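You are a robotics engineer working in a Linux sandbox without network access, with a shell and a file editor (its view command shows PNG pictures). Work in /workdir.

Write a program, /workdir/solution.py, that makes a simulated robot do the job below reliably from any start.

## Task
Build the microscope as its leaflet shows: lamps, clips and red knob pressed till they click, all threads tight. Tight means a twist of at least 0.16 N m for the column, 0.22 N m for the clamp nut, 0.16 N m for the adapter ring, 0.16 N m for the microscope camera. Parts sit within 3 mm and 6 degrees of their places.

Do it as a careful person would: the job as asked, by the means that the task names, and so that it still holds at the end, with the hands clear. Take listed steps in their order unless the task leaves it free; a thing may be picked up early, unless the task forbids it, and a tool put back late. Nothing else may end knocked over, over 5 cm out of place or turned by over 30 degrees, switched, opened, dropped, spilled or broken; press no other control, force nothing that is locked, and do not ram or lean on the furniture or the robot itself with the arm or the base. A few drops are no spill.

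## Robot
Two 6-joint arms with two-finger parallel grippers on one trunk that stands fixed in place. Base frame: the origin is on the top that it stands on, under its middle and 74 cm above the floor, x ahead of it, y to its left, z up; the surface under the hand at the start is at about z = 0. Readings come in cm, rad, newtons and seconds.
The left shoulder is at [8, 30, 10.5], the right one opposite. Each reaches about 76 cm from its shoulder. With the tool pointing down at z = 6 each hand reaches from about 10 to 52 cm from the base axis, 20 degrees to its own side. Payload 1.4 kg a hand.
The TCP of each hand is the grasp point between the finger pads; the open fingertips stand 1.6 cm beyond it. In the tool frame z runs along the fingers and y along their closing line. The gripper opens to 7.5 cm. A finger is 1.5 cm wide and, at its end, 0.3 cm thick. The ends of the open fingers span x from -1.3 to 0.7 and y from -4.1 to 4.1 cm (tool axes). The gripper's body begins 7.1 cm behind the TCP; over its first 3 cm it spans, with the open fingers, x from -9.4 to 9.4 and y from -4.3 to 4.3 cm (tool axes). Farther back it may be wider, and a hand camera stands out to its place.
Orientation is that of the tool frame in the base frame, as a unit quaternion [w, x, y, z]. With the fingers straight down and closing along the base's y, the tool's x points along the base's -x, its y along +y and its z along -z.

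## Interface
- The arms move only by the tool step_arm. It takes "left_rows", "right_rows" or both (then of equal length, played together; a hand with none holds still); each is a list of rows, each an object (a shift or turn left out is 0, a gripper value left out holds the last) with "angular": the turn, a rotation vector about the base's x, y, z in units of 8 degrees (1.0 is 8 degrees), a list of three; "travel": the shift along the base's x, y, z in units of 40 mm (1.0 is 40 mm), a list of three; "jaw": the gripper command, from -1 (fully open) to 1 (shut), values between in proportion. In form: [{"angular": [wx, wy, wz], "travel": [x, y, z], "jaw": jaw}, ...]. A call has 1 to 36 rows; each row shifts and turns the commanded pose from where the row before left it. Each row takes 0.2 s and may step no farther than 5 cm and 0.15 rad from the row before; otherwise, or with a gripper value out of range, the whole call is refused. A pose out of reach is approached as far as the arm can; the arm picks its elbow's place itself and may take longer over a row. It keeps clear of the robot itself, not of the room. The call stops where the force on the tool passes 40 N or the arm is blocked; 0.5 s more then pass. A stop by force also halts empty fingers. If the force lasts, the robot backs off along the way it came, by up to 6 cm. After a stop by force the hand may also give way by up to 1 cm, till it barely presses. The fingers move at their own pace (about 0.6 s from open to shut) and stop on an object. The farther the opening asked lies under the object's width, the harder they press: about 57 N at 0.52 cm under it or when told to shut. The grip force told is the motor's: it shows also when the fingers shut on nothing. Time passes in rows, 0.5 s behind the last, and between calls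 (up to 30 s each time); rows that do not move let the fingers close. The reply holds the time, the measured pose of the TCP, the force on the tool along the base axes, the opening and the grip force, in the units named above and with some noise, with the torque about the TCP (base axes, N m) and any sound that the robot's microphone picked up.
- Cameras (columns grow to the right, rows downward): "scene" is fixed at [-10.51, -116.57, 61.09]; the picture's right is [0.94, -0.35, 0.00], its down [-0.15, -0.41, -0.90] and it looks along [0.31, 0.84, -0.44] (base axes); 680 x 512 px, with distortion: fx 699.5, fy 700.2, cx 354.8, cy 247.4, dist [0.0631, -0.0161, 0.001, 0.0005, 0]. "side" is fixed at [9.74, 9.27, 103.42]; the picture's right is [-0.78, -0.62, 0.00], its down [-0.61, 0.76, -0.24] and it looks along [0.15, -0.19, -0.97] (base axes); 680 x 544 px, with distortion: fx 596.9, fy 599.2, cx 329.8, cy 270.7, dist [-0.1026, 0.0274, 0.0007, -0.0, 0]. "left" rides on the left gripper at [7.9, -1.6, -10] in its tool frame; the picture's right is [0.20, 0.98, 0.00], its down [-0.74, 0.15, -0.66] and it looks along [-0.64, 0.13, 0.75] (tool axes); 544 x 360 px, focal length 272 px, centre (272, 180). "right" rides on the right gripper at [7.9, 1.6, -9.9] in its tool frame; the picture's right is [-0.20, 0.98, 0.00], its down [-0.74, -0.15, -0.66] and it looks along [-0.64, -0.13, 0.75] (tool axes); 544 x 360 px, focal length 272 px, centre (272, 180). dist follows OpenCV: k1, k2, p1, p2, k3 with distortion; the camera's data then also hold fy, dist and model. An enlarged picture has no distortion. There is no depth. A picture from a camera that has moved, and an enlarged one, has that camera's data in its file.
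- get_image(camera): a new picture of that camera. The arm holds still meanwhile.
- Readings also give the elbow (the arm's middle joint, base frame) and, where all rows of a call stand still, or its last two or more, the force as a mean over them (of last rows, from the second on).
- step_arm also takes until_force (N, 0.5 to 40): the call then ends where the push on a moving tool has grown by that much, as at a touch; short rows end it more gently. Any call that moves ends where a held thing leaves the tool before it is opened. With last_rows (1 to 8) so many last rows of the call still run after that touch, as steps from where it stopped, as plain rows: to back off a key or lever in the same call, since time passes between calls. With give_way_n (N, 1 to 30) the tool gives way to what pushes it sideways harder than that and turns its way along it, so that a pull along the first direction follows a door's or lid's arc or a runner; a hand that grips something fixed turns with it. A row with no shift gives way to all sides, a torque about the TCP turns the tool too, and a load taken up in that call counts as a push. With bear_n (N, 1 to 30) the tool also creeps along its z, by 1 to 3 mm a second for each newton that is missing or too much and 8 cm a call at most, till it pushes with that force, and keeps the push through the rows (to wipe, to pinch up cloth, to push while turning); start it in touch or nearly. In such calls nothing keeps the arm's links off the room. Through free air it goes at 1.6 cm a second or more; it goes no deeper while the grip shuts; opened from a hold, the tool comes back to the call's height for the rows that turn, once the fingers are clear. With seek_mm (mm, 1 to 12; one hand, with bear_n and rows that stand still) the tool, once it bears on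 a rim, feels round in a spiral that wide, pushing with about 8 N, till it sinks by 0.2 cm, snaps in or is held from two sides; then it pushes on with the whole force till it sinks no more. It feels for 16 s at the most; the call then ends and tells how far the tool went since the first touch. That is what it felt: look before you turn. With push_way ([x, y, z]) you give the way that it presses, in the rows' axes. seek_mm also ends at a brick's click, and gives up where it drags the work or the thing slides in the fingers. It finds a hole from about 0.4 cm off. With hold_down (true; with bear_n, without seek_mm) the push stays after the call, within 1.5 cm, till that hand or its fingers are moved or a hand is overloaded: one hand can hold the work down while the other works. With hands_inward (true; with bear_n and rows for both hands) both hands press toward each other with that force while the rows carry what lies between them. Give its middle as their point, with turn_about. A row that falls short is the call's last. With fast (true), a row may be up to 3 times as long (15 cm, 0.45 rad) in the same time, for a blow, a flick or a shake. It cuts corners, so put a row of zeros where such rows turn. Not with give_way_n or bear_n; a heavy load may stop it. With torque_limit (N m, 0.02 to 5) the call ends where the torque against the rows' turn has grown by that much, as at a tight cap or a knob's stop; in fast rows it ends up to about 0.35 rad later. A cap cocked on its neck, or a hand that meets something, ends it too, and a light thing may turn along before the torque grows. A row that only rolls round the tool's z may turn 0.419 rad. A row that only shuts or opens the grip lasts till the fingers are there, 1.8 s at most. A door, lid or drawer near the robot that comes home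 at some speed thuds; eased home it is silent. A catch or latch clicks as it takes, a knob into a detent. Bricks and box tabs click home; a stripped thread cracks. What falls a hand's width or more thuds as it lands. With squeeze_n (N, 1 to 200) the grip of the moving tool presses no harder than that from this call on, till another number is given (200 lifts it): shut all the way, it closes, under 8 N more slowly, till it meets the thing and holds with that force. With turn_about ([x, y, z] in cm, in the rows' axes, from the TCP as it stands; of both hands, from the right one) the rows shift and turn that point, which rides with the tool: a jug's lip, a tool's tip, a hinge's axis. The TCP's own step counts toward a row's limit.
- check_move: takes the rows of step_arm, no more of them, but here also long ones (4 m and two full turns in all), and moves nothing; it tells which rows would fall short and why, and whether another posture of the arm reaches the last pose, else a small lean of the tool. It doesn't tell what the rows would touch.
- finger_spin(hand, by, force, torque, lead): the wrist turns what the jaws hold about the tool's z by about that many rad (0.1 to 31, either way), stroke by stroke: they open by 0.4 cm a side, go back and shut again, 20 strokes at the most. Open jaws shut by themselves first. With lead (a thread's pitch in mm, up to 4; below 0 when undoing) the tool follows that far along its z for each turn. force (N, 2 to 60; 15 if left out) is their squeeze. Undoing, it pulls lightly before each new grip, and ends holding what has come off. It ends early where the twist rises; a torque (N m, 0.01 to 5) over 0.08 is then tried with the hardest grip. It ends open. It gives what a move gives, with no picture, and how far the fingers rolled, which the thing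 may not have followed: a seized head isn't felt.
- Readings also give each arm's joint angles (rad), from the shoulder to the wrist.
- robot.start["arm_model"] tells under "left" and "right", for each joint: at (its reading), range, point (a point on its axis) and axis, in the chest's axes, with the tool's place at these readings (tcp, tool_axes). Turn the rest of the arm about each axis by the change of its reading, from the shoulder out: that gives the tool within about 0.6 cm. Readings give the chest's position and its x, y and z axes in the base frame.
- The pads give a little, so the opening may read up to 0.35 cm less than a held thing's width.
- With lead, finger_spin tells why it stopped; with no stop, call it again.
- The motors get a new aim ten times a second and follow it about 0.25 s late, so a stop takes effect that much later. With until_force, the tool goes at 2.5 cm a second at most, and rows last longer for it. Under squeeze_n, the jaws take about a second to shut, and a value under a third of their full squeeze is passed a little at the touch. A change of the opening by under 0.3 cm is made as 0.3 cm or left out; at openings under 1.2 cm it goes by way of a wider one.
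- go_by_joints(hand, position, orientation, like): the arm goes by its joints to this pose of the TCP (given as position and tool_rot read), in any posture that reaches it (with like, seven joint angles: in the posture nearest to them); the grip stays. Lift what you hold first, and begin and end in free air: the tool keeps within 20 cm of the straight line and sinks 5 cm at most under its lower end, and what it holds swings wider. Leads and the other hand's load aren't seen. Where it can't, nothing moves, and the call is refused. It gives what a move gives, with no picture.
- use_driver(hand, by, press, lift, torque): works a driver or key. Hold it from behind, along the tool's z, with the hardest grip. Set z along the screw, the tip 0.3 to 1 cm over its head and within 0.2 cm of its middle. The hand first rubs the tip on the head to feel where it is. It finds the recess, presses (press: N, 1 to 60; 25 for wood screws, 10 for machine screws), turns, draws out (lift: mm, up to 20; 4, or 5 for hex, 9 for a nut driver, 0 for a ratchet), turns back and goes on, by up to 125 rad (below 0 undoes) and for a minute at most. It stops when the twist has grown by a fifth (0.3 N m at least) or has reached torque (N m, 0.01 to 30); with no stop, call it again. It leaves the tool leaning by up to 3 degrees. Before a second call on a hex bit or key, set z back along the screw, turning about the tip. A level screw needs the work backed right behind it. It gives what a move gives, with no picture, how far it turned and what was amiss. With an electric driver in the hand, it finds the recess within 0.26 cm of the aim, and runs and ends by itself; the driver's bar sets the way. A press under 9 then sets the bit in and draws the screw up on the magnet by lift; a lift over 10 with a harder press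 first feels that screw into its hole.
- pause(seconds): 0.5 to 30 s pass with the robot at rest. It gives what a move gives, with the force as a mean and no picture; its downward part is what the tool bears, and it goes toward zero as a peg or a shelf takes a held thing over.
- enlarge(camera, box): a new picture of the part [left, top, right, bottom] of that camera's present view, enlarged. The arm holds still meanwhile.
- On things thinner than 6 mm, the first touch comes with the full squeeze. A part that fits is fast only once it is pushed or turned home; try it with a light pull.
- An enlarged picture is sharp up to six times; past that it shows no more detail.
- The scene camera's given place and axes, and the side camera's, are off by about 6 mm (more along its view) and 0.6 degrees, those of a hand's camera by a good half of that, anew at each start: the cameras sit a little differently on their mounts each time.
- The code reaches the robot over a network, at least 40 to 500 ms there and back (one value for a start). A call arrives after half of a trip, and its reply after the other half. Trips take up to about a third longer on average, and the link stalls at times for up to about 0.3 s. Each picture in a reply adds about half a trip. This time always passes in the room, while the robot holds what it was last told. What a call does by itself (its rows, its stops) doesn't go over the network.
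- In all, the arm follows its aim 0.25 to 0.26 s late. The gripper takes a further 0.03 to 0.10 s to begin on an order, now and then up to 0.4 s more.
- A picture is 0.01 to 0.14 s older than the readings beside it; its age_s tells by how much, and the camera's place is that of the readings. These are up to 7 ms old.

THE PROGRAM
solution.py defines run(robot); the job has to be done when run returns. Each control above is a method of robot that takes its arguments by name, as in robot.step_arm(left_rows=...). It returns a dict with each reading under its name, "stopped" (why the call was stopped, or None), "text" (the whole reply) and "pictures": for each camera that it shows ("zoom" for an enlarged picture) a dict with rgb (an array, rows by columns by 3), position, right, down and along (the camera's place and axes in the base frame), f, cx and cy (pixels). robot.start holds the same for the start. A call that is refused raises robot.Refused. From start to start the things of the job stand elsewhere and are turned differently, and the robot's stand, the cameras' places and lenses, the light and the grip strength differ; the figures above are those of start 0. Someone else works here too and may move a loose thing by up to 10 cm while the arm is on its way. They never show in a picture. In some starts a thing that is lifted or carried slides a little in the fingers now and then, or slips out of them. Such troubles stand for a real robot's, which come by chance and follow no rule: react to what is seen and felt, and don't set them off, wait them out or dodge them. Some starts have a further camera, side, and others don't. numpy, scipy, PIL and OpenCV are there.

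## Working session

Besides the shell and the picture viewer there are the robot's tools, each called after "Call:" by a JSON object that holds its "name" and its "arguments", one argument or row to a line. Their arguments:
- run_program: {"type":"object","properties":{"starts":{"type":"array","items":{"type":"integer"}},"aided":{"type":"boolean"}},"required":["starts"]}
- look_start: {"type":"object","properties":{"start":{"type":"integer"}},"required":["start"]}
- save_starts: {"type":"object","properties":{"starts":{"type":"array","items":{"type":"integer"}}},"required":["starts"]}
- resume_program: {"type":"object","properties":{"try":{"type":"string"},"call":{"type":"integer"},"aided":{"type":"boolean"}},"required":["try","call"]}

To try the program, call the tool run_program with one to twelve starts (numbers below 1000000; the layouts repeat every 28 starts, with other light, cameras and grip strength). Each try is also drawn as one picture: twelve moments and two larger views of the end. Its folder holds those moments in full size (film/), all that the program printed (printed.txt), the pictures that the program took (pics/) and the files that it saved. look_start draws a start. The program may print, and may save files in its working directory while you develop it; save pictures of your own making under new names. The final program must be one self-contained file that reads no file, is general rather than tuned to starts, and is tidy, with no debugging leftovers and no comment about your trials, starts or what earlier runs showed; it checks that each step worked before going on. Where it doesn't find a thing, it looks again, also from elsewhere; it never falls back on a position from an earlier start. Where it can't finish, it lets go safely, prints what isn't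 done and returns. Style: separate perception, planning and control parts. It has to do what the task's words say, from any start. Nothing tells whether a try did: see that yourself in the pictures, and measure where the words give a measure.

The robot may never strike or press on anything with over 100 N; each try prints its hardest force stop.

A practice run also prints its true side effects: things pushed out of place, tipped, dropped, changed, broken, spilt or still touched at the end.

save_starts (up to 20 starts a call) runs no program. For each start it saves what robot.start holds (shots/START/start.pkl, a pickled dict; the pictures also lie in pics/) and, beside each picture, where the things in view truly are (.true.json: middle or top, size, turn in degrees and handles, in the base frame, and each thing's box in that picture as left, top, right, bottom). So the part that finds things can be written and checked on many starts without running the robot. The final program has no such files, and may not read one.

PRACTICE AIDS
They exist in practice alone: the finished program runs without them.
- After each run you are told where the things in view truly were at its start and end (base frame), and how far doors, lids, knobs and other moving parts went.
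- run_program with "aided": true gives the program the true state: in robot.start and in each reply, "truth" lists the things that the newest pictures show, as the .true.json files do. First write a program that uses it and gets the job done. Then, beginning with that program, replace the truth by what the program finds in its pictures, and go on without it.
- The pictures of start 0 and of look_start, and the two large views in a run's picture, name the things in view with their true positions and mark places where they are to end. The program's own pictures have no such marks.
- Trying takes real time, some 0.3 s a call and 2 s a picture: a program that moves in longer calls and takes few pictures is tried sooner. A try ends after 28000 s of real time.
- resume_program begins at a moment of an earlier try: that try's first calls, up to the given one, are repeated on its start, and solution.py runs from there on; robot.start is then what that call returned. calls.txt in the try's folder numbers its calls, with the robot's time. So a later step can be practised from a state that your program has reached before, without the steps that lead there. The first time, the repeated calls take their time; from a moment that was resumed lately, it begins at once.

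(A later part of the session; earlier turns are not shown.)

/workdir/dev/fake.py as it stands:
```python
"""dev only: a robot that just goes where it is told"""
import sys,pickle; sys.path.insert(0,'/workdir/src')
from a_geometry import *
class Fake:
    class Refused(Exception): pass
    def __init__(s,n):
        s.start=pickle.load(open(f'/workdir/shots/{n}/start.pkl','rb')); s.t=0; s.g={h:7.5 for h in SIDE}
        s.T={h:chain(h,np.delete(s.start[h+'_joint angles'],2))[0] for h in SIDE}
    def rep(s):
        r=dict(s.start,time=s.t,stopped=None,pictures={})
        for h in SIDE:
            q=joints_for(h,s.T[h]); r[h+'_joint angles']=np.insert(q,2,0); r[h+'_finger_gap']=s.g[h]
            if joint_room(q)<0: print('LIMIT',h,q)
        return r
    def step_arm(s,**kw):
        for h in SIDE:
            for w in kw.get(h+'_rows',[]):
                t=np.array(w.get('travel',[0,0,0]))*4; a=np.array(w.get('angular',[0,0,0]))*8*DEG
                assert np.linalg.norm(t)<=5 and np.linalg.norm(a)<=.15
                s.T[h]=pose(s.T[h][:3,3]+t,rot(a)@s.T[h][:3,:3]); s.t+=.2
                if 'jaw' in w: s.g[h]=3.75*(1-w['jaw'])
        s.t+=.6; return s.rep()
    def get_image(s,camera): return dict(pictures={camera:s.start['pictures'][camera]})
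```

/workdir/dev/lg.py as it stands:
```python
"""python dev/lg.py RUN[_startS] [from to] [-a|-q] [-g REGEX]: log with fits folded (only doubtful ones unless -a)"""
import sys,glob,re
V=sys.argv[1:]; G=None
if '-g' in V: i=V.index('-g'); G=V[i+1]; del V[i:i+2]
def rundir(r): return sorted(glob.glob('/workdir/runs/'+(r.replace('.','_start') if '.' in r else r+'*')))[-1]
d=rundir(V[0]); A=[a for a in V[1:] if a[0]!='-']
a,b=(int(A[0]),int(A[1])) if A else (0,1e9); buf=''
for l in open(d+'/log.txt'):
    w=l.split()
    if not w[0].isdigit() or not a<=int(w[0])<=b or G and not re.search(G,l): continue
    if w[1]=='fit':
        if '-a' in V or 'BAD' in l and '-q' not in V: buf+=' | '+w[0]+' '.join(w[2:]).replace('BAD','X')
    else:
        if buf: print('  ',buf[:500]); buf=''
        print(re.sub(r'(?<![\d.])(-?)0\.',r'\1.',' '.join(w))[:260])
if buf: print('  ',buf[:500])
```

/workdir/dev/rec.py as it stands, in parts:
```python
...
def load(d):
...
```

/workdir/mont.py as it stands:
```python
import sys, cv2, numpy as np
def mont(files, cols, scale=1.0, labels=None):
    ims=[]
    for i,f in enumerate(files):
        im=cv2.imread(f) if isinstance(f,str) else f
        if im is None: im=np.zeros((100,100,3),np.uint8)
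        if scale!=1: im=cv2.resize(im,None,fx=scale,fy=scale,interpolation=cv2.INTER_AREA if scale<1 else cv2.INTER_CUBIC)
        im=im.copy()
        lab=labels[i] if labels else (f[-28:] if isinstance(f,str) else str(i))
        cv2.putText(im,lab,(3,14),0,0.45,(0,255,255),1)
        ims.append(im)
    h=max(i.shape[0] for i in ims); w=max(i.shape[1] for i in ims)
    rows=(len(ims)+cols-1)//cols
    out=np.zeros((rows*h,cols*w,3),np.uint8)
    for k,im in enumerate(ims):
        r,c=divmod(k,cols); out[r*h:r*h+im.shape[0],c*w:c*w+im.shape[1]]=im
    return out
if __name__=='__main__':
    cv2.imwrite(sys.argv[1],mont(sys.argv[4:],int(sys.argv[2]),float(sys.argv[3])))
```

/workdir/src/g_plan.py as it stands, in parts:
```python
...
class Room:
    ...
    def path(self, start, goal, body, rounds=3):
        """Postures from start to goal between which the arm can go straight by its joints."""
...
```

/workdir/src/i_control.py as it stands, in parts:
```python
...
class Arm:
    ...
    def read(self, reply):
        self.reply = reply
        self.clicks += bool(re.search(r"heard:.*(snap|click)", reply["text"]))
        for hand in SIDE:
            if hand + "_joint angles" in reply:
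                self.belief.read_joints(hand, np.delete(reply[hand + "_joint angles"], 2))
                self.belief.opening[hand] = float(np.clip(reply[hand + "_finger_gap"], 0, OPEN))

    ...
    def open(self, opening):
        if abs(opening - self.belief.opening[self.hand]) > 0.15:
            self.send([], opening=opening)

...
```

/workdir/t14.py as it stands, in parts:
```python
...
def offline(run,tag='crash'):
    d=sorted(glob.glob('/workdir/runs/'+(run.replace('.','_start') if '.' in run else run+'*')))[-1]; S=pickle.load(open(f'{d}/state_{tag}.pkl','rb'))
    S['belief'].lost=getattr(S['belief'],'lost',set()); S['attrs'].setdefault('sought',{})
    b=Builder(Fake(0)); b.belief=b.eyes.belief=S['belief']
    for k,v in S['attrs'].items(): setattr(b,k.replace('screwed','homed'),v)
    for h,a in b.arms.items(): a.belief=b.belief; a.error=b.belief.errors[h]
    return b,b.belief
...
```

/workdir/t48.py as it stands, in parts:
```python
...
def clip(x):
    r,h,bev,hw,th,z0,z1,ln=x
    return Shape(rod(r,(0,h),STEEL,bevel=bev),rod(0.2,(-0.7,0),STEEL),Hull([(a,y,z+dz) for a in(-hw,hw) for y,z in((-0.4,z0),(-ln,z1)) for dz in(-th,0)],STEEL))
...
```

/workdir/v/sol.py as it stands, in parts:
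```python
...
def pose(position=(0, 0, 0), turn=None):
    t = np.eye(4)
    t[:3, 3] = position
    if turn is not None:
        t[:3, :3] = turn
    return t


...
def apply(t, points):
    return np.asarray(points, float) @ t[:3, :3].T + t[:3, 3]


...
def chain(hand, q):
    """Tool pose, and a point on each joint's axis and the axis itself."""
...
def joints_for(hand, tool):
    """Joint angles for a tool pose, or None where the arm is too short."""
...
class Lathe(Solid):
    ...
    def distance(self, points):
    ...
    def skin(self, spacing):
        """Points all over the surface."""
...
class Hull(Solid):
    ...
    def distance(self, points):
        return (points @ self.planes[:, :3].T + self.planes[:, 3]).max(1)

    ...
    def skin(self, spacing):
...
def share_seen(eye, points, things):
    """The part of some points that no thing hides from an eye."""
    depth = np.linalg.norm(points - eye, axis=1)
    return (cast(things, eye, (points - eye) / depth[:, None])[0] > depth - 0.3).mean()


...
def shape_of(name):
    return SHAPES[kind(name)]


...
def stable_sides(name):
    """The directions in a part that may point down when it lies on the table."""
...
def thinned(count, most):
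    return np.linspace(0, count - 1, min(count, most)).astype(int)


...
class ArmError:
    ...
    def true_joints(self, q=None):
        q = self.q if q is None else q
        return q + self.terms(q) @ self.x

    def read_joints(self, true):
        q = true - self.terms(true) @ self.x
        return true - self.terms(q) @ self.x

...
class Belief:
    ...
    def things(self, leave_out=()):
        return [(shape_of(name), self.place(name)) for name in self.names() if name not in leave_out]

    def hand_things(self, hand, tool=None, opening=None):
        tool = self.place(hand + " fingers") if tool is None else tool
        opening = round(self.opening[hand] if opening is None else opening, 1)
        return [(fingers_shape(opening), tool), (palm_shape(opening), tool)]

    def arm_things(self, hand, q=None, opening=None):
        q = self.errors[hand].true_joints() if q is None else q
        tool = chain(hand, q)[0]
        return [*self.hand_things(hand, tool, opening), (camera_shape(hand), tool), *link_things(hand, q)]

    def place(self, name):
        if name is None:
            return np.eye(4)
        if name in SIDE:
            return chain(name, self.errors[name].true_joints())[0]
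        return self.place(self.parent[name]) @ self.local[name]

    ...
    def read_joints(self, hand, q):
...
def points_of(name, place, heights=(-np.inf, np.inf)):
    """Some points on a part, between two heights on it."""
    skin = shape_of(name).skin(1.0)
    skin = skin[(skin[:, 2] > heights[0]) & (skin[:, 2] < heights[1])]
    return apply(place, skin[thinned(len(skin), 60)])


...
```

```bash
cd /workdir && grep "fit . ring light" runs/054_start34/log.txt | awk '$6>60 && $1>500 && $1<1265 {printf "%s%s:%s ", $1,$3,$7} END {print ""}' | cut -c1-3000; python dev/lg.py 054.34 1100 1460 -q | grep -v "remeasured\|at grasp\|width" | cut -c1-120
```

```text
501r:0.90/0.3 502r:0.92/0.1 505l:0.80/5.5 505l:0.82/0.5 507l:0.81/2.0 508r:0.43/3.7 508r:0.87/0.4 515l:0.89/0.2 515r:0.97/0.8 1105l:0.30/3.1 1107r:0.70/1.7 1109l:0.18/1.2 1111r:0.52/0.5 1134l:0.20/0.6 1138l:0.44/2.5 1141l:0.29/0.6 1146l:0.28/2.5 1147l:0.11/0.9 1150l:0.18/1.0 1156l:0.36/1.7 1158l:0.62/1.5 1160l:0.33/0.4 1166l:0.32/2.0 1169l:0.22/1.6 1174l:0.04/0.4 1176l:0.13/0.4 1182l:0.44/3.4 1218l:0.28/1.2 1220r:0.49/1.1 1222l:0.26/0.3 1224r:0.51/1.2 1235r:0.28/1.3 1240r:0.25/1.6 1245r:0.28/1.8 1247l:0.24/0.6 1248r:0.45/0.9 1251l:0.25/1.1 1260l:0.21/1.1 1263r:0.30/0.9 1264l:0.14/1.9 
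1100 askew -1.37
1107 ARMS [-5.54 . -6.93] [.63 .22 .47]
1111 ARMS [-5.75 .01 -6.78] [.22 .18 .36]
1113 TAKE screen bracket right -28.00 .00 -1.10 (13.5, .88)
1127 squaring [-.04 .01 .01 -.21 .12 -5.67]
1132 squaring [-.04 .01 -. -.25 .13 -.2 ]
1135 ARMS [-2.58 5.69] [.28 .21]
1135 SWING focus arm .00
1137 TAKE focus arm left 84.00 60.00 .80 (0, -10.0)
1151 squaring [-.02 -.01 .07 .11 -.54 4.34]
1157 squaring [ .01 .02 .01 .16 -.6 -.28]
1159 squaring [ .14 .23 -.07 -1.62 .29 .02]
1161 squaring [ .03 .02 -.09 .43 -.06 -.33]
1167 ARMS [-1.71 .82] [2.24 .21]
1170 ARMS [-4.87 .82] [.34 .18]
1170 SWING lamp bracket .00
1172 TAKE lamp bracket left 70.00 48.00 .25 (0, -10.0)
1187 squaring [-.02 .01 .07 .27 -.11 -5.2 ]
1195 squaring [-.07 .05 -.01 -. -.29 -.3 ]
1197 squaring [ .01 .03 -.03 -2.09 -.07 .94]
1202 squaring [ .04 -.01 -.02 -3.01 .1 -.17]
1204 squaring [-. .03 . .09 -.22 -.8 ]
1210 squaring [-.01 .02 .08 .48 -.02 -.33]
1220 ARMS [-.67 1.15 -1.88] [.23 .2 .34]
1224 ARMS [-.61 1.2 -1.65] [.16 .14 .28]
1226 TAKE screen bracket right 70.00 180.00 -1.10 (13.5, .88)
1240 squaring [-.04 -.02 -.01 .61 -.39 -.67]
1245 squaring [-.05 -.01 -.01 .47 -.43 .09]
1248 ARMS [-.03 1.97] [.19 .16]
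1248 SWING focus arm .00
1250 TAKE focus arm left 77.00 108.00 .80 (0, -10.0)
1265 squaring [-.02 -.03 .03 .38 .18 2.33]
1273 squaring [-. .01 .03 .26 .44 .36]
1275 squaring [-.06 -.02 . .89 -.4 .29]
1277 squaring [-.03 -.01 .03 .32 .15 1.2 ]
1284 squaring [-.02 -.01 .02 .29 .1 .53]
1289 squaring [-.02 -.02 .03 .35 .34 .22]
1295 ARMS [-1.27 .22] [.19 .15]
1295 SWING lamp bracket .00
1297 TAKE lamp bracket left 77.00 96.00 .25 (0, -10.0)
1310 squaring [ .01 .04 .05 .29 -.27 -1.09]
1315 squaring [-. .03 .06 .37 -.23 -.12]
1317 squaring [-.05 -.03 -.01 .8 -.42 .4 ]
1321 squaring [-.02 -.01 -.04 1.18 -.37 .17]
1323 squaring [ .02 .05 .05 .35 -.19 -.13]
1333 ARMS [-.4 .26 -.78] [.21 .14 .39]
1337 ARMS [-.45 .26 -.77] [.16 .12 .32]
1339 TAKE screen bracket right -42.00 .00 .25 (9.5, 0)
1352 squaring [ .04 -.01 .01 -.41 -.37 -.53]
1357 squaring [ .03 -.02 .1 -.22 -.27 -.06]
1357 TURN nut left 77.00 36.00 .50
1365 turn 18.00 .42 [-2.1 .4 .3] .00 -.01 3.51
1368 turn 25.00 .15 [-3.6 1.3 .2] .00 -.01 3.49
1371 turn 18.00 .53 [-1.8 -1.2 .7] .00 -.01 3.49
1374 turn 25.00 .30 [-1.6 1.3 2.3] .00 -.01 3.49
1377 turn 18.00 .59 [-3.4 -.1 . ] .00 -.00 3.49
1380 turn 25.00 .40 [ 5.2 -6.3 3. ] .00 -.00 3.40
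1390 ARMS [-1.93 .26 -.31] [.24 .21 .4 ]
1394 ARMS [-1.83 .33 -.4 ] [.18 .16 .33]
1396 TAKE screen bracket right -63.00 .00 -1.10 (13.5, .88)
1410 squaring [-.01 -. .02 .59 -.06 -.28]
1413 ARMS [-1.95 .4 ] [.23 .17]
1415 ARMS [-1.95 .43] [.22 .16]
1415 SWING lamp bracket .00
1417 TAKE lamp bracket left 77.00 36.00 .25 (0, -10.0)
1429 squaring [-.01 .03 .06 .4 .29 -1.56]
1435 squaring [-.01 .01 .04 .34 .2 -.06]
1437 squaring [-.03 -. .04 .46 .05 -.12]
1439 squaring [-.01 .01 .03 .24 .14 -.06]
1449 ARMS [-.19 .75 -.33] [.21 .18 .35]
1453 ARMS [-.16 .78 -.22] [.15 .13 .28]
1453 SAVED camera wall 5394 cpu 315
1454 TAKE monitor right 14.00 180.00 2.50 (4.3, 0)
```

```bash
cd /workdir && python dev/ov.py 054.34 515 1105 1111 1263 1451 1453 -p
```

```text
(no output)
```

View /workdir/v/a.png

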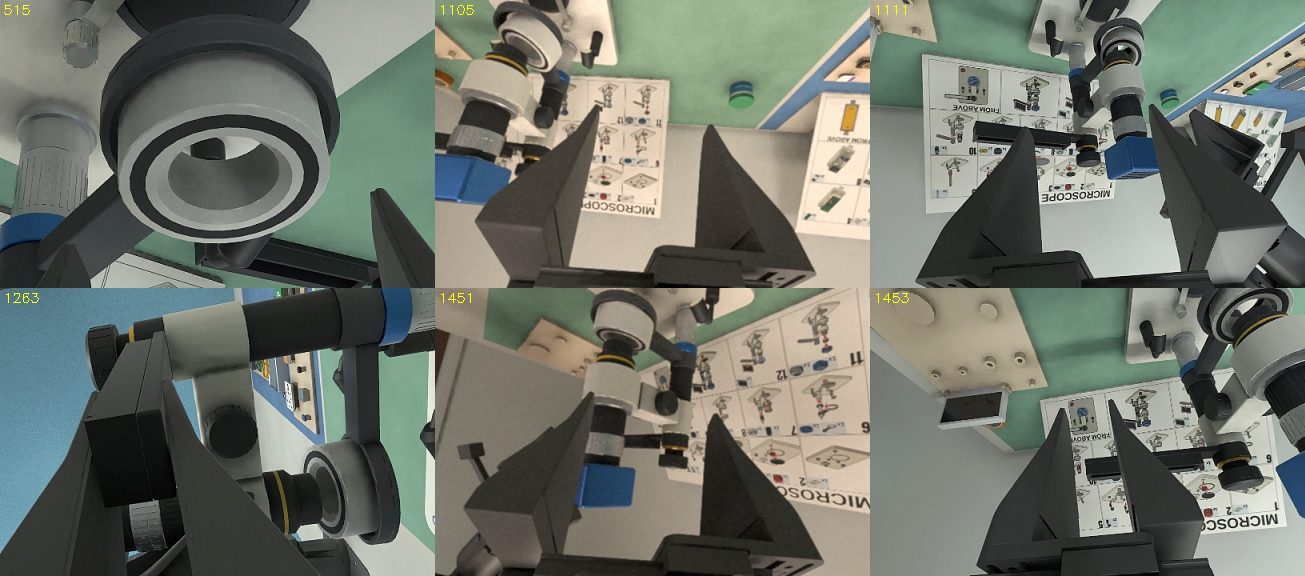

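```bash
cd /workdir && cat > t67.py <<'E'
from t14 import *
from rec import load
b,B=offline('054.34','lens')
target=(shape_of('ring light'),B.place('ring light')); lb=(shape_of('lamp bracket'),B.place('lamp bracket'))
rows=[]
for n,name,kw,r in load('runs/054_start34'):
    if name!='step_arm' or not 515<n<1106: continue
    h='left' if 'left_rows' in kw else 'right'
    B.read_joints(h,np.delete(r[h+'_joint angles'],2)); B.opening[h]=float(np.clip(r[h+'_finger_gap'],0,7.5))
    th=B.arm_things(h)
    d=[(round(min(target[0].distance(target[1],apply(p,s.skin(0.8)),9),lb[0].distance(lb[1],apply(p,s.skin(0.8)),9)),1),k) for k,(s,p) in zip(['fing','palm','cam','l0','l1','l2','l3','l4'],th)]
    rows.append((min(d),n,h,np.round(r[h+'_ft_force'],0)))
for r in sorted(rows,key=lambda r:r[0])[:14]: print(r)
E
python t67.py; grep "fit . \(ring light\|lamp bracket\)" runs/054_start34/log.txt | awk '$1>515 && $1<1110 && $6>15 {printf "%s%s%s:%s,%s ", $1,$3,substr($4,1,1),$6,$7} END {print ""}' | cut -c1-3500
```

```text
((np.float64(2.3), 'fing'), 516, 'right', array([-0., -0., -1.]))
((np.float64(4.4), 'palm'), 657, 'right', array([-2.,  0.,  1.]))
((np.float64(4.6), 'palm'), 658, 'right', array([-0.,  0.,  0.]))
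((np.float64(4.7), 'palm'), 655, 'right', array([-0.,  1., -2.]))
((np.float64(4.7), 'palm'), 659, 'right', array([-0.,  1.,  0.]))
((np.float64(5.1), 'palm'), 652, 'right', array([-0.,  1., -0.]))
((np.float64(5.6), 'palm'), 665, 'right', array([ 2.,  2., -1.]))
((np.float64(5.6), 'palm'), 666, 'right', array([-2., -0., -1.]))
((np.float64(5.6), 'palm'), 667, 'right', array([ 1., -0.,  1.]))
((np.float64(5.6), 'palm'), 774, 'right', array([ 2.,  1., -1.]))
((np.float64(5.6), 'palm'), 775, 'right', array([1., 1., 0.]))
((np.float64(6.1), 'cam'), 554, 'right', array([ 0., -0., -0.]))
((np.float64(6.6), 'palm'), 522, 'right', array([-0., -0.,  1.]))
((np.float64(6.7), 'fing'), 544, 'right', array([3., 2., 2.]))
518rl:91,1.00/0.8 518rr:32,1.00/0.6 519rl:89,1.00/0.4 519rr:32,1.00/0.2 521rl:118,0.84/0.4 521rr:28,1.00/0.6 525rl:133,0.77/0.4 525rr:25,1.00/0.2 653rl:112,0.90/1.4 654rl:45,0.68/0.6 656rl:27,0.79/1.9 660rl:94,0.79/1.6 669rl:31,0.67/0.5 798rl:26,0.74/1.3 836rl:55,0.60/2.0 844rl:64,0.46/0.4 847rl:80,0.39/0.8 858rl:56,0.49/0.5 861rl:76,0.42/0.9 870rl:56,0.73/1.4 873rl:60,0.82/0.8 889rl:52,0.19/0.6 905rl:41,0.26/0.3 1105ll:144,0.57/3.0 1105lr:142,0.30/3.1 1107rl:112,0.87/3.8 1107rr:74,0.70/1.7 1109ll:179,0.71/1.0 1109lr:170,0.18/1.2 
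```

```bash
cd /workdir && python dev/ov.py 054.34 653 660 798 836 847 873 -p; ls runs/054_start34/film
```

```text
00_0s.png
01_53s.png
02_146s.png
03_231s.png
04_372s.png
05_712s.png
06_878s.png
07_1206s.png
08_1486s.png
09_1833s.png
10_2500s.png
11_2660s.png
```

View /workdir/v/a.png

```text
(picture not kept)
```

```bash
cd /workdir; python - <<'E'
import cv2,numpy as np,re
ims=[]
for f in ('06_878s','07_1206s','08_1486s','09_1833s'):
    im=cv2.imread(f'runs/054_start34/film/{f}.png'); print(im.shape); ims.append(im)
cv2.imwrite('v/a.png',np.vstack([np.hstack(ims[:2]),np.hstack(ims[2:])]))
L=open('runs/054_start34/calls.txt').read().splitlines()
for l in L[500:1150:40]: print(l[:60])
E
```

```text
(400, 640, 3)
(400, 640, 3)
(400, 640, 3)
(400, 640, 3)
501 860.5 s get_image
541 918.1 s step_arm
581 974.0 s get_image
621 1025.4 s step_arm
661 1088.0 s enlarge
701 1179.7 s step_arm
741 1286.3 s step_arm
781 1364.5 s step_arm
821 1424.4 s enlarge
861 1483.3 s enlarge
901 1557.3 s step_arm
941 1636.7 s enlarge
981 1758.4 s step_arm
1021 1838.7 s step_arm
1061 1958.0 s enlarge
1101 2033.1 s step_arm
1141 2095.3 s enlarge
```

View /workdir/v/a.png

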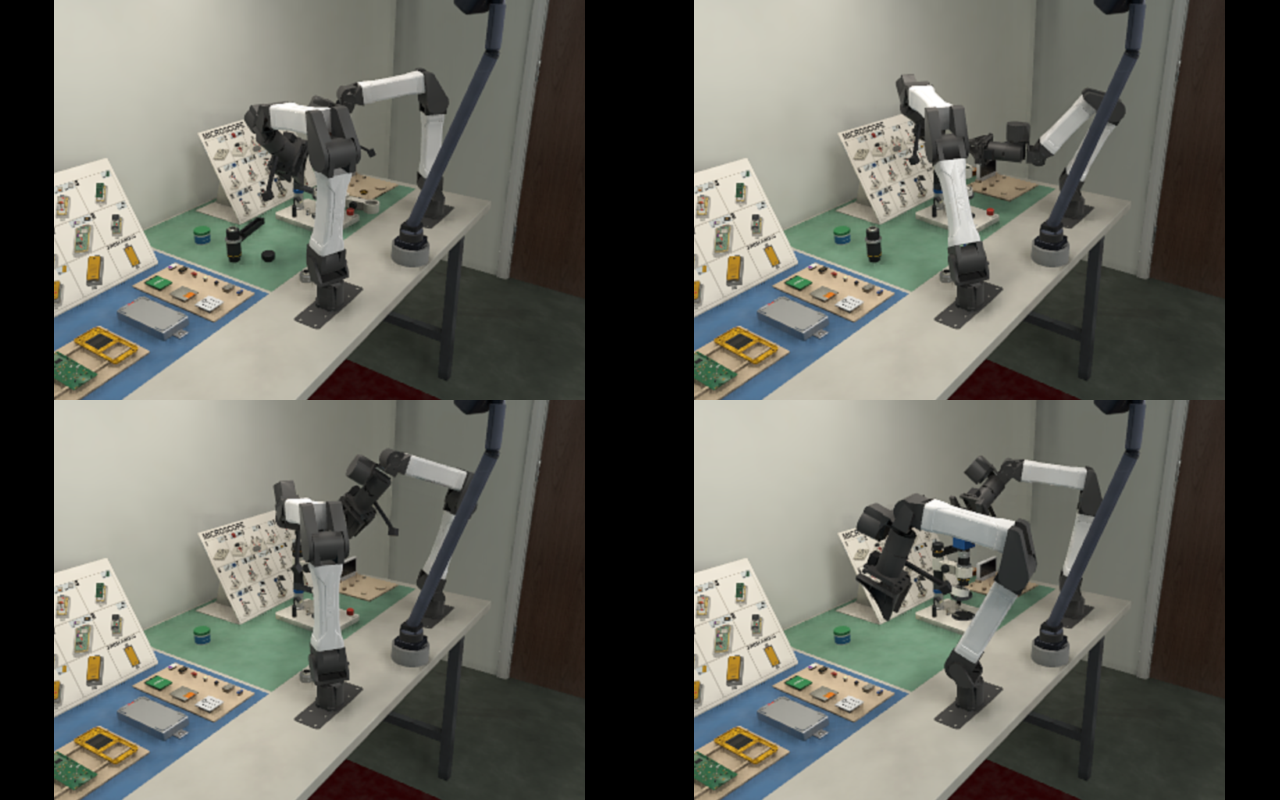

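```bash
cd /workdir && cat > t68.py <<'E'
from t14 import *
from rec import load
from mont import mont
b,B=offline('054.34','lens'); d='runs/054_start34'
pts=points_of('ring light',B.place('ring light')); ims=[];labs=[]
for n,name,kw,r in load(d):
    for h in SIDE:
        if h+'_joint angles' in r: B.read_joints(h,np.delete(r[h+'_joint angles'],2))
    if name=='get_image' and 525<n<1106:
        h=kw['camera']; loc=apply(inv(B.place(h+' eye')),pts); px=PICTURE/2+FOCAL*loc[:,:2]/loc[:,2:]
        ins=((px>0)&(px<PICTURE)).all(1)&(loc[:,2]>0)
        s=share_seen(B.place(h+' eye')[:3,3],pts,B.things(['ring light','lens','lamp bracket'])+B.hand_things(h))
        if ins.mean()*s>0.25:
            im=cv2.imread(glob.glob(f'{d}/im/{n:04d}_*')[0]); c=px[ins].mean(0); x,y=np.clip(c-(75,50),0,PICTURE-(150,100)).astype(int)
            ims.append(cv2.resize(im[y:y+100,x:x+150],(544,360),interpolation=cv2.INTER_CUBIC)); labs.append(str(n))
print(labs); k=thinned(len(ims),12); cv2.imwrite('v/a.png',mont([ims[i] for i in k],4,.55,[labs[i] for i in k]))
E
python t68.py
```

```text
['1105']
```

View /workdir/v/a.png

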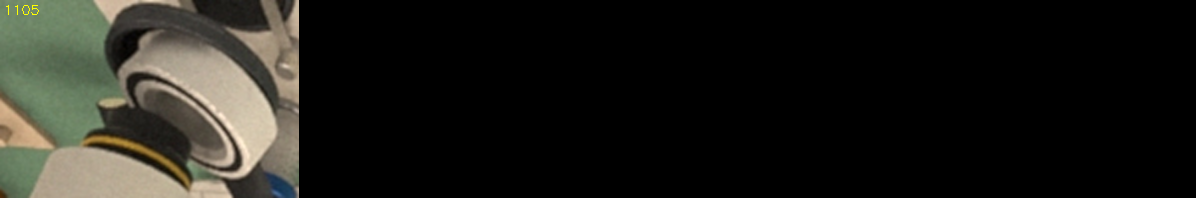

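```bash
cd /workdir && cat > t67.py <<'E'
from t14 import *
from rec import load
b,B=offline('054.34','lens')
T=[(shape_of(k),B.place(k)) for k in ('ring light','lamp bracket')]
rows=[]; last={}
for n,name,kw,r in load('runs/054_start34'):
    if name!='step_arm': continue
    h='left' if 'left_rows' in kw else 'right'
    q=np.delete(r[h+'_joint angles'],2); prev=last.get(h); last[h]=q
    if not 515<n<1106: continue
    t=chain(h,prev)[0]; best=(99,)
    for i,rw in enumerate(kw[h+'_rows']):
        t=pose(t[:3,3]+4*np.array(rw.get('travel',[0,0,0.])),rot(8*DEG*np.array(rw.get('angular',[0,0,0.])))@t[:3,:3])
        qq=joints_for(h,t)
        if qq is None or len(kw[h+'_rows'])<5: continue
        th=B.arm_things(h,B.errors[h].true_joints(qq),float(np.clip(r[h+'_finger_gap'],0,7.5)))
        for k,(s,p) in zip(['fing','palm','cam','l0','l1','l2','l3','l4'],th):
            if k in('l0','l1'): continue
            best=min(best,(round(min(S.distance(P,apply(p,s.skin(1.3)),9) for S,P in T),1),k,i))
    rows.append((best,n,h,len(kw[h+'_rows'])))
for r in sorted(rows,key=lambda r:r[0])[:10]: print(r)
E
python t67.py; python dev/lg.py 054.34 650 776 -q | grep -v remeas | cut -c1-90 | awk 'NR<12 || NR%4==0'; grep -c . runs/054_start34/printed.txt; grep -h "heard" runs/054_start34/calls.txt | head
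```

```text
((np.float64(1.7), 'fing', 3), 517, 'right', 10)
((np.float64(5.0), 'palm', 23), 652, 'right', 25)
((np.float64(5.5), 'cam', 13), 554, 'right', 17)
((np.float64(5.8), 'palm', 0), 776, 'right', 5)
((np.float64(6.3), 'fing', 4), 526, 'right', 18)
((np.float64(7.0), 'cam', 2), 766, 'left', 7)
((np.float64(7.1), 'palm', 0), 524, 'right', 6)
((np.float64(7.3), 'cam', 2), 746, 'left', 7)
((np.float64(7.3), 'cam', 2), 756, 'left', 7)
((np.float64(7.3), 'cam', 2), 761, 'left', 7)
650 END nut [-.03 . .74 .23 -.05 . ]
652 TAKE screen bracket right 21.00 180.00 -1.10 (13.5, .88)
658 at grasp [ .05 .1 -.01 .01 .13 .16]
659 width 1.70 1.76
669 squaring [-.01 -.05 .14 .13 .27 .13]
669 TURN nut left 56.00 90.00 .50
677 turn 90.00 .03 [-.6 -.2 1.6] .00 .76 3.51
680 turn 90.00 .04 [-1.1 -.2 1.9] .00 .73 3.49
683 turn 90.00 .03 [-.7 . .3] .00 .61 3.51
686 turn 90.00 .06 [-.3 -.1 1.9] .00 .52 3.49
689 turn 90.00 .04 [-1.2 .1 1.6] .00 .60 3.51
692 turn 90.00 .04 [-1.9 1. .1] .00 .58 3.46
704 turn 90.00 .03 [ .3 -.5 1.1] .00 .44 3.49
716 turn 90.00 .13 [-5. 2.8 .1] .00 .32 3.51
728 turn 90.00 .07 [-1.3 -.3 -1.1] .00 .19 3.51
736 turn 30.00 .03 [ 1.2 -.6 2.5] .00 .13 3.51
742 turn 30.00 .08 [-1.7 .4 . ] .00 .09 3.49
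748 turn 30.00 .10 [-2. -.1 .2] .00 .05 3.51
756 turn 30.00 .10 [-1.5 .7 1. ] .00 .03 3.46
762 turn 30.00 .14 [ 2.2 -1.8 3.5] .00 .03 3.51
770 turn 25.00 .53 [-2.6 -1. .9] .00 .03 3.53
0
```

```bash
cd /workdir
sed -n 60,188p src/d_sight.py; cat dev/probe.py; sed -n 1,200p dev/devrun.py
```

```text
        points, tangents = shape.edges(place, eye, 3.0 * scale)
        keep = np.flatnonzero(view.inside(view.project(apply(place, points)), 4))
        keep = keep[thinned(len(keep), 3 * most)]
        points, tangents = points[keep], tangents[keep]
        world = apply(place, points)
        pixels = view.project(world)
        normals = unit(view.project(world + 0.01 * tangents @ place[:3, :3].T) - pixels)[:, ::-1] * (1, -1)
        probes = np.vstack([pixels + k * normals for k in (0, -1.2, 1.2, -2.6, 2.6)])
        things = [(shape, place), *around, *view.hidden_by]
        length, which, colour = (a.reshape(5, len(points), *a.shape[1:]) for a in cast(things, eye, view.rays(probes)))
        depth = np.linalg.norm(world - eye, axis=1)
        covered = (which[1:] > 0) & (length[1:] < depth - 0.3 - 6 * scale)
        seen = (length[0] > depth - 0.06 - 2 * scale) & ~covered.any(0)
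        tone = np.log(colour + 25)
        step = tone[2] - tone[1]
        steady = (np.abs(tone[3] - tone[1]).max(1) < 0.12) & (np.abs(tone[4] - tone[2]).max(1) < 0.12)
        free = (which[1] < 0) != (which[2] < 0)
        dark = np.where((which[1] < 0)[:, None], colour[2], colour[1]).max(1) < 90
        step[free] = np.where(dark[free, None], np.where(which[1, free] < 0, -0.5, 0.5)[:, None], 0)
        strength = np.linalg.norm(step, axis=1)
        jump = np.abs(np.minimum(length[1], 1e3) - np.minimum(length[2], 1e3)) > 0.6 + 12 * scale
        plain = free if rim_only else free | (strength > 0.2) | jump & (strength > 0.1)
        keep = np.flatnonzero(seen & steady & plain)
        keep = keep[thinned(len(keep), most)]
        self.view, self.points, self.normals = view, points[keep], normals[keep]
        self.firm = (free | (np.abs(colour[2] - colour[1]).max(1) > 40))[keep]
        self.step = np.where((strength[keep] > 0.45)[:, None], unit(step[keep]), 0)

    def strength(self, change):
        return np.where(self.step.any(1), np.maximum((change * self.step).sum(-1), 0), np.linalg.norm(change, axis=-1))

    def response(self, pixels, width=1.0):
        """How well, from 0 to 1, the picture shows each edge at these pixels (..., edge, 2), give or take a width."""
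        across = 0.8 * width * self.normals
        change = self.strength(self.view.sample(pixels + across) - self.view.sample(pixels - across))
        return np.minimum(change / (0.2 * width ** 0.3), 1)

    def match(self, pixels, span):
        """For each edge the offset along its normal of the likeliest step in the picture (nan if none)."""
        offsets = np.arange(-np.ceil(span) - 1, np.ceil(span) + 1.01, 0.5)
        spots = pixels + offsets[:, None, None] * self.normals
        along, level = self.normals[:, ::-1] * (1, -1), self.view.level
        r = self.strength(sum(self.view.sample(spots + k * along + 0.8 * self.normals, level)
                              - self.view.sample(spots + k * along - 0.8 * self.normals, level) for k in (-1, 0, 1)) / 3)
        peak = (r[1:-1] >= r[:-2]) & (r[1:-1] > r[2:]) & (r[1:-1] > 0.022)
        near = np.exp(-0.5 * (offsets[1:-1, None] / (0.6 * span + 0.5)) ** 2)
        merit = np.where(peak, np.sqrt(np.minimum(r[1:-1], 0.25)) * near, 0)
        best, column = merit.argmax(0) + 1, np.arange(len(pixels))
        a, b, c = r[best - 1, column], r[best, column], r[best + 1, column]
        found = offsets[best] + 0.25 * (a - c) / np.minimum(a - 2 * b + c, -1e-9)
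        return np.where(merit.max(0) > 0, found, np.nan)


def thinned(count, most):
    return np.linspace(0, count - 1, min(count, most)).astype(int)


class Fit:
    """A shape's place as a picture shows it, starting from a guess and the guess's covariance.

    place is the result, information and pull its weight and gradient as twists of the shape, share the part
    of its edges that were found, and surprise how far it lies from the guess in standard deviations."""

    def __init__(self, view, shape, guess, doubt, around=(), rim_only=False):
        self.view, self.place, self.share, self.count, self.surprise = view, guess, 0.0, 0, 0.0
        scale = view.pixel_size(apply(guess, shape.middle))
        self.tolerance = max(1.0, 0.04 / scale)
        left = self.hunt(shape, doubt, around, rim_only)
        outline = Outline(view, shape, self.place, around, 150, rim_only)
        if len(outline.points) < 12:
            return
        weight = np.linalg.inv(doubt + 1e-9 * np.eye(6))
        slopes = np.einsum("ni,nij->nj", outline.normals, view.motion(self.place, outline.points))
        span = min(2.5 * np.sqrt(np.einsum("ni,ij,nj->n", slopes, left, slopes).max()), 14)
        for span in np.geomspace(max(span, 3 * self.tolerance), 2 * self.tolerance, 3 if span < 7 else 5):
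            outline = Outline(view, shape, self.place, around, 300, rim_only)
            if len(outline.points) < 12:
                return
            offsets = outline.match(view.project(apply(self.place, outline.points)), span)
            slopes = np.einsum("ni,nij->nj", outline.normals, view.motion(self.place, outline.points))
            found, offsets = np.isfinite(offsets), np.nan_to_num(offsets)
            away, x = untwist(inv(guess) @ self.place), np.zeros(6)
            for width in (0.6, 0.4, 0.3, 0.3):
                w = found / (1 + ((offsets - slopes @ x) / (width * span)) ** 2) ** 2 / (0.45 * span) ** 2
                self.information = slopes.T @ (slopes * w[:, None])
                x = np.linalg.solve(self.information + weight, slopes.T @ (w * offsets) - weight @ away)
            self.place, misses = self.place @ twist(x), offsets - slopes @ x
        self.pull, self.count = slopes.T @ (w * misses), len(misses)
        self.share = np.average(found & (np.abs(misses) < self.tolerance), weights=0.2 + 0.8 * outline.firm)
        self.surprise = np.sqrt((away + x) @ weight @ (away + x))
        self.blur(shape, scale)

    def hunt(self, shape, doubt, around, rim_only):
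        """Try the outline at the places that the doubt allows, from coarse to fine; tells the doubt that is left."""
        for _ in range(4):
            values, vectors = np.linalg.eigh(doubt)
            root = vectors * np.sqrt(np.maximum(values, 0))
            outline = Outline(self.view, shape, self.place, around, 100, rim_only)
            if len(outline.points) < 12:
                break
            slopes = np.einsum("ni,nij->nj", outline.normals, self.view.motion(self.place, outline.points)) @ root
            _, gains, ways = np.linalg.svd(slopes / np.sqrt(len(slopes)), full_matrices=False)
            if gains[0] < 1.3 * self.tolerance:
                break
            step = 1.3
            while np.prod(1 + 2 * np.floor(3.2 * gains / step)) > 9000:
                step *= 1.15
            counts = np.floor(3.2 * gains / step)
            grid = np.stack(np.meshgrid(*[np.arange(-n, n + 1) * step / gain for n, gain in zip(counts, gains + 1e-9)]), -1)
            grid = grid.reshape(-1, 6)[(grid.reshape(-1, 6) ** 2).sum(1) < 13]
            twists = grid @ ways @ root.T
            turns = Rotation.from_rotvec(twists[:, 3:]).as_matrix()
            pixels = self.view.project(apply(self.place, outline.points @ turns.transpose(0, 2, 1) + twists[:, None, :3]))
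            merit = outline.response(pixels, max(1.0, 0.55 * step)).mean(1) - 0.008 * (grid ** 2).sum(1)
            self.place = self.place @ twist(twists[merit.argmax()])
            root = root @ ways.T * np.minimum(1, 0.6 * step / (gains + 1e-9))
            doubt = root @ root.T
        return doubt

    def blur(self, shape, scale):
        """Allow for errors that all edges share: those of the shape's measures and of the picture's sharpness."""
        sight = shape.middle - apply(inv(self.place), self.view.camera[:3, 3])
        slack = np.hypot(0.012, 0.12 * scale)
        floor = np.diag(np.repeat([slack, 1.3 * slack / shape.reach], 3) ** 2)
        floor[:3, :3] += np.outer(sight, sight) * (1.3 * slack / shape.reach) ** 2
        floor[3:, 3:] += np.diag(shape.vague ** 2)
        about = carry(pose(shape.middle))
        soften = np.linalg.inv(np.eye(6) + self.information @ about @ floor @ about.T)
        self.information, self.pull = soften @ self.information, soften @ self.pull
import sys; sys.path.insert(0,'/workdir/dev')
from devrun import *
def run(robot):
    b=Builder(start(robot)); guard(b,b.build)
"""dev only: logging, overlays, checkpoints"""
import sys,os,time,pickle,traceback; sys.path[:0]=['/workdir/dev','/workdir/src']
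from rec import Rec
from m_build import *
np.set_printoptions(suppress=True,precision=2,linewidth=200)
class D: pass
def log(*w):
    D.f.write(f'{D.rec.n-1+D.n0} '+' '.join('%.2f'%x if isinstance(x,float) else str(x) for x in w)+'\n'); D.f.flush()
def overlay(eyes,view,name,fit):
    view.dev=getattr(view,'dev',[]); sh=shape_of(name)
    o=Outline(view,sh,fit.place,eyes.belief.things([name]),300) if fit.count else None
    if o is not None and len(o.points):
        px=view.project(apply(fit.place,o.points)); D.rec.note(n=view.n,name=name,camera=view.camera,place=fit.place,share=fit.share,tools={h:(eyes.belief.place(h+" fingers"),eyes.belief.opening[h]) for h in SIDE},px=px.astype(np.float32),ok=np.abs(o.match(px,2*fit.tolerance))<fit.tolerance)
def start(robot,n0=0):
    D.rec=Rec(robot); D.f=open('log.txt','w'); D.t0=time.time(); D.n0=n0
    for m in list(sys.modules.values()):
        if getattr(m,'__file__',None) and '/workdir/src/' in m.__file__: m.log=log; m.checkpoint=keep
    om,ov=Eyes.measure,Eyes.view
    def view(s,*a):
        v=ov(s,*a); v.n=D.rec.n-1; return v
    def measure(s,v,name,*a,**k):
        f=om(s,v,name,*a,**k)
        if f.count: log('   fit',v.hand[0],name,f.count,'%.2f/%.1f'%(f.share,f.surprise),'' if f.sound else 'BAD'); overlay(s,v,name,f)
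        return f
    Eyes.view,Eyes.measure=view,measure
    return D.rec
def save(b,tag,**kw):
    pickle.dump(dict(belief=b.belief,weights={h:a.weight for h,a in b.arms.items()},arms={h:(a.aim,a.trim) for h,a in b.arms.items()},attrs={k:v for k,v in vars(b).items() if k not in('robot','belief','eyes','arms') and not callable(v)},call=D.rec.n-1+D.n0,**kw),open(f'state_{tag}.pkl','wb')); log('SAVED',tag,'wall %d cpu %d'%(time.time()-D.t0,time.process_time()))
def keep(b,tag):
    save(b,tag if tag!='trouble' else 'trouble%d'%(D.rec.n-1+D.n0))
    D.bad=getattr(D,'bad',0)+1 if tag=='trouble' else 0
    if D.bad>3 or time.time()-D.t0>getattr(D,'limit',7200): raise RuntimeError('cut off')
def resume(robot,run,tag,call=None):
    """belief from a checkpoint; robot.start is the reply of that call"""
    import glob
    d=sorted(glob.glob('/workdir/runs/'+(run.replace('.','_start') if '.' in run else run+'*')))[-1]
    S=pickle.load(open(f'{d}/state_{tag}.pkl','rb')); S['call']=call or S['call']; open('n0','w').write(str(S['call']))
    S['belief'].lost=getattr(S['belief'],'lost',set()); S['attrs'].setdefault('sought',{})
    robot=start(robot,S['call']); b=Builder(robot,S['belief'])
    for k,v in S.get('attrs',{}).items(): setattr(b,k.replace('screwed','homed'),v)
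    for h,(aim,trim) in S.get('arms',{}).items(): b.arms[h].aim,b.arms[h].trim=aim,trim
    for h,w in S.get('weights',{}).items(): b.arms[h].weight=w
    if b.load:
        l=b.load; old=l.grip; l.part=PARTS[l.name]; l.grip=l.planned.grip=min(l.part.grips,key=lambda g:abs(g.width-old.width)+abs(g.tip-old.tip)+np.abs(np.subtract(g.at,old.at)).sum())
    return robot,b,b.belief,S
def heard(r): return [l for l in r['text'].split('\n') if not l.startswith(('left_','right_','time','chest','left joints','right joints','stops so'))]
def guard(b,f):
    try: f()
    except Exception as e:
        save(b,'crash'); tb=traceback.extract_tb(e.__traceback__); print('CRASH',D.rec.n-1+D.n0,repr(e),[f'{os.path.basename(t.filename)[:1]}:{t.name}:{t.lineno}' for t in tb[1:]])
def replay_aims(b,run,call):
    """bring the arms' aims from the checkpoint that `run` began with up to its call `call`"""
    import glob; from rec import load
    d=sorted(glob.glob('/workdir/runs/'+(run.replace('.','_start') if '.' in run else run+'*')))[-1]; n0=int(open(d+'/n0').read()); open('n0','w').write(str(call)); D.n0=call
    for n,name,kw,r in load(d):
        if name!='step_arm' or n+n0>call: continue
        for h,a in b.arms.items():
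            for w in kw.get(h+'_rows',[]): a.aim=pose(a.aim[:3,3]+4*np.array(w.get('travel',[0,0,0])),rot(np.array(w.get('angular',[0,0,0]))*8*DEG)@a.aim[:3,:3])
            if r['stopped'] and h+'_rows' in kw: a.aim=chain(h,np.delete(r[h+'_joint angles'],2))[0]
```

```bash
cd /workdir && python dev/lg.py 054.53 283 330 | cut -c1-140 | head -40; python dev/ov.py 054.53 286 287 289 291 293 295 -p; python - <<'E'
import sys; sys.path[:0]=['/workdir/src']
from m_build import *
np.set_printoptions(suppress=True,precision=2)
for n in PARTS:
    if n[-1]!='2': print(n,[s for s in np.round(stable_sides(n),2).tolist()])
E
```

```text
283 at grasp [ .09 -.05 .04 .09 .19 -.06]
284 width 1.43 1.50
285 TROUBLE the right hand was stopped: stopped in row 5 (right hand): the held thing left the tool; the commanded pose is now the measured 
285 SAVED trouble285 wall 631 cpu 91
291 looking for lamp 2 [ 38.36 -44.32 . ]
    | 293r washer 57 0.53/0.9 X
293 looking for lamp 2 [22 24 0]
295 looking for lamp 2 [38 24 0]
297 looking for lamp 2 [22 8 0]
300 sighting lamp 2 300 .34 .18 .24 [ 9.98 32.93]
300 looking for lamp 2 [38 8 0]
    | 302l camera 32 0.66/0.2 X
303 sighting lamp 2 303 .31 .10 .17 [ 6.62 35.86]
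303 looking for lamp 2 [22 -8 0]
    | 305r plate 73 0.60/1.2 X | 305r knob 21 1.00/1.1 X
305 looking for lamp 2 [38 -8 0]
    | 308r clip 1 54 0.67/0.3 X
308 looking for lamp 2 [ 22 -24 0]
    | 310r plate 38 0.54/0.3 X | 310r clip 1 21 0.71/0.2 X | 310r clip 2 19 1.00/0.4 X
310 looking for lamp 2 [ 38 -24 0]
    | 312r plate 20 0.80/0.2 X
312 looking for lamp 2 [ 22 -40 0]
    | 314r column 17 1.00/0.2 X | 314r washer 12 0.92/0.4 X
314 looking for lamp 2 [ 38 -40 0]
    | 316r column 242 0.57/1.6 X | 316r washer 32 0.38/0.8 X
316 looking for lamp 2 [22 24 0]
    | 318l base 25 0.52/1.2 X | 318l screen bracket 40 0.18/0.4 X | 318l adapter 90 0.69/1.7 X | 318l collar 43 0.67/0.7 X
318 looking for lamp 2 [38 24 0]
    | 320l tray 27 0.44/0.7 X | 320l focus arm 17 0.94/0.2 X | 320l clip 1 19 0.89/0.1 X
320 looking for lamp 2 [22 8 0]
322 looking for lamp 2 [38 8 0]
    | 324l tray 100 0.67/0.9 X | 324l plate 24 0.91/0.4 X | 324l spacer 17 1.00/1.2 X | 324l clip 2 30 0.57/0.2 X
324 looking for lamp 2 [22 -8 0]
    | 326r clip 1 15 1.00/0.1 X
326 looking for lamp 2 [38 -8 0]
    | 328r lamp bracket 213 0.68/0.4 X | 328r plate 34 0.33/0.4 X | 328r clip 1 23 1.00/0.3 X
328 looking for lamp 2 [ 22 -24 0]
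    | 330r ring light 19 0.63/0.2 X | 330r plate 53 0.61/0.7 X
330 looking for lamp 2 [ 38 -24 0]
knob [[0.0, 0.0, -1.0], [1.0, 0.0, -0.0], [0.0, 0.0, 1.0]]
plate [[0.0, 0.0, -1.0]]
clip 1 [[-0.0, -0.14, -0.99], [0.0, 0.87, -0.49], [1.0, -0.05, 0.0], [-1.0, -0.05, -0.0], [-0.0, 1.0, 0.0], [0.27, -0.31, 0.91], [-0.27, -0.31, 0.91]]
lamp 1 [[-0.01, -0.91, -0.42], [0.57, -0.72, -0.4], [-1.0, -0.0, -0.0], [1.0, -0.0, -0.0]]
column [[0.0, 0.0, -1.0], [1.0, 0.0, 0.03]]
collar [[0.0, 0.0, -1.0], [1.0, 0.0, 0.0]]
lamp bracket [[-0.0, -0.0, -1.0], [-0.99, 0.16, 0.0], [0.99, 0.16, -0.0], [-0.0, -0.09, 1.0]]
spacer [[0.0, 0.0, -1.0], [1.0, 0.0, -0.0]]
ring light [[0.0, 0.0, -1.0], [1.0, 0.0, -0.0], [0.0, 0.0, 1.0]]
focus arm [[-0.0, -0.0, -1.0], [-1.0, -0.0, -0.0], [1.0, -0.0, -0.0], [0.81, 0.01, 0.59], [-0.8, 0.01, 0.59], [0.0, -0.09, 1.0]]
screen bracket [[-0.0, -0.0, -1.0], [0.04, 1.0, -0.0], [0.04, -1.0, 0.0], [-0.0, -0.0, 1.0]]
washer [[0.0, 0.0, -1.0]]
nut [[0.0, 0.0, -1.0], [0.79, 0.0, -0.61], [1.0, 0.0, 0.0], [0.0, 0.0, 1.0]]
lens [[0.0, 0.0, -1.0], [1.0, 0.0, -0.07], [0.0, 0.0, 1.0]]
adapter [[0.0, 0.0, -1.0], [1.0, 0.0, -0.0], [0.0, 0.0, 1.0]]
camera [[-0.0, -0.0, -1.0], [-0.82, -0.0, -0.58], [-0.0, 0.82, -0.58], [0.0, -0.82, -0.58], [0.82, 0.0, -0.57], [-1.0, 0.0, 0.0], [0.0, 1.0, 0.0], [0.0, -1.0, 0.0], [1.0, -0.0, 0.0], [0.0, 0.0, 1.0]]
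monitor [[-0.0, -0.0, -1.0], [0.0, -1.0, 0.0], [0.0, 1.0, -0.0], [-1.0, -0.0, -0.0], [1.0, -0.0, -0.0], [-0.0, -0.0, 1.0]]
```

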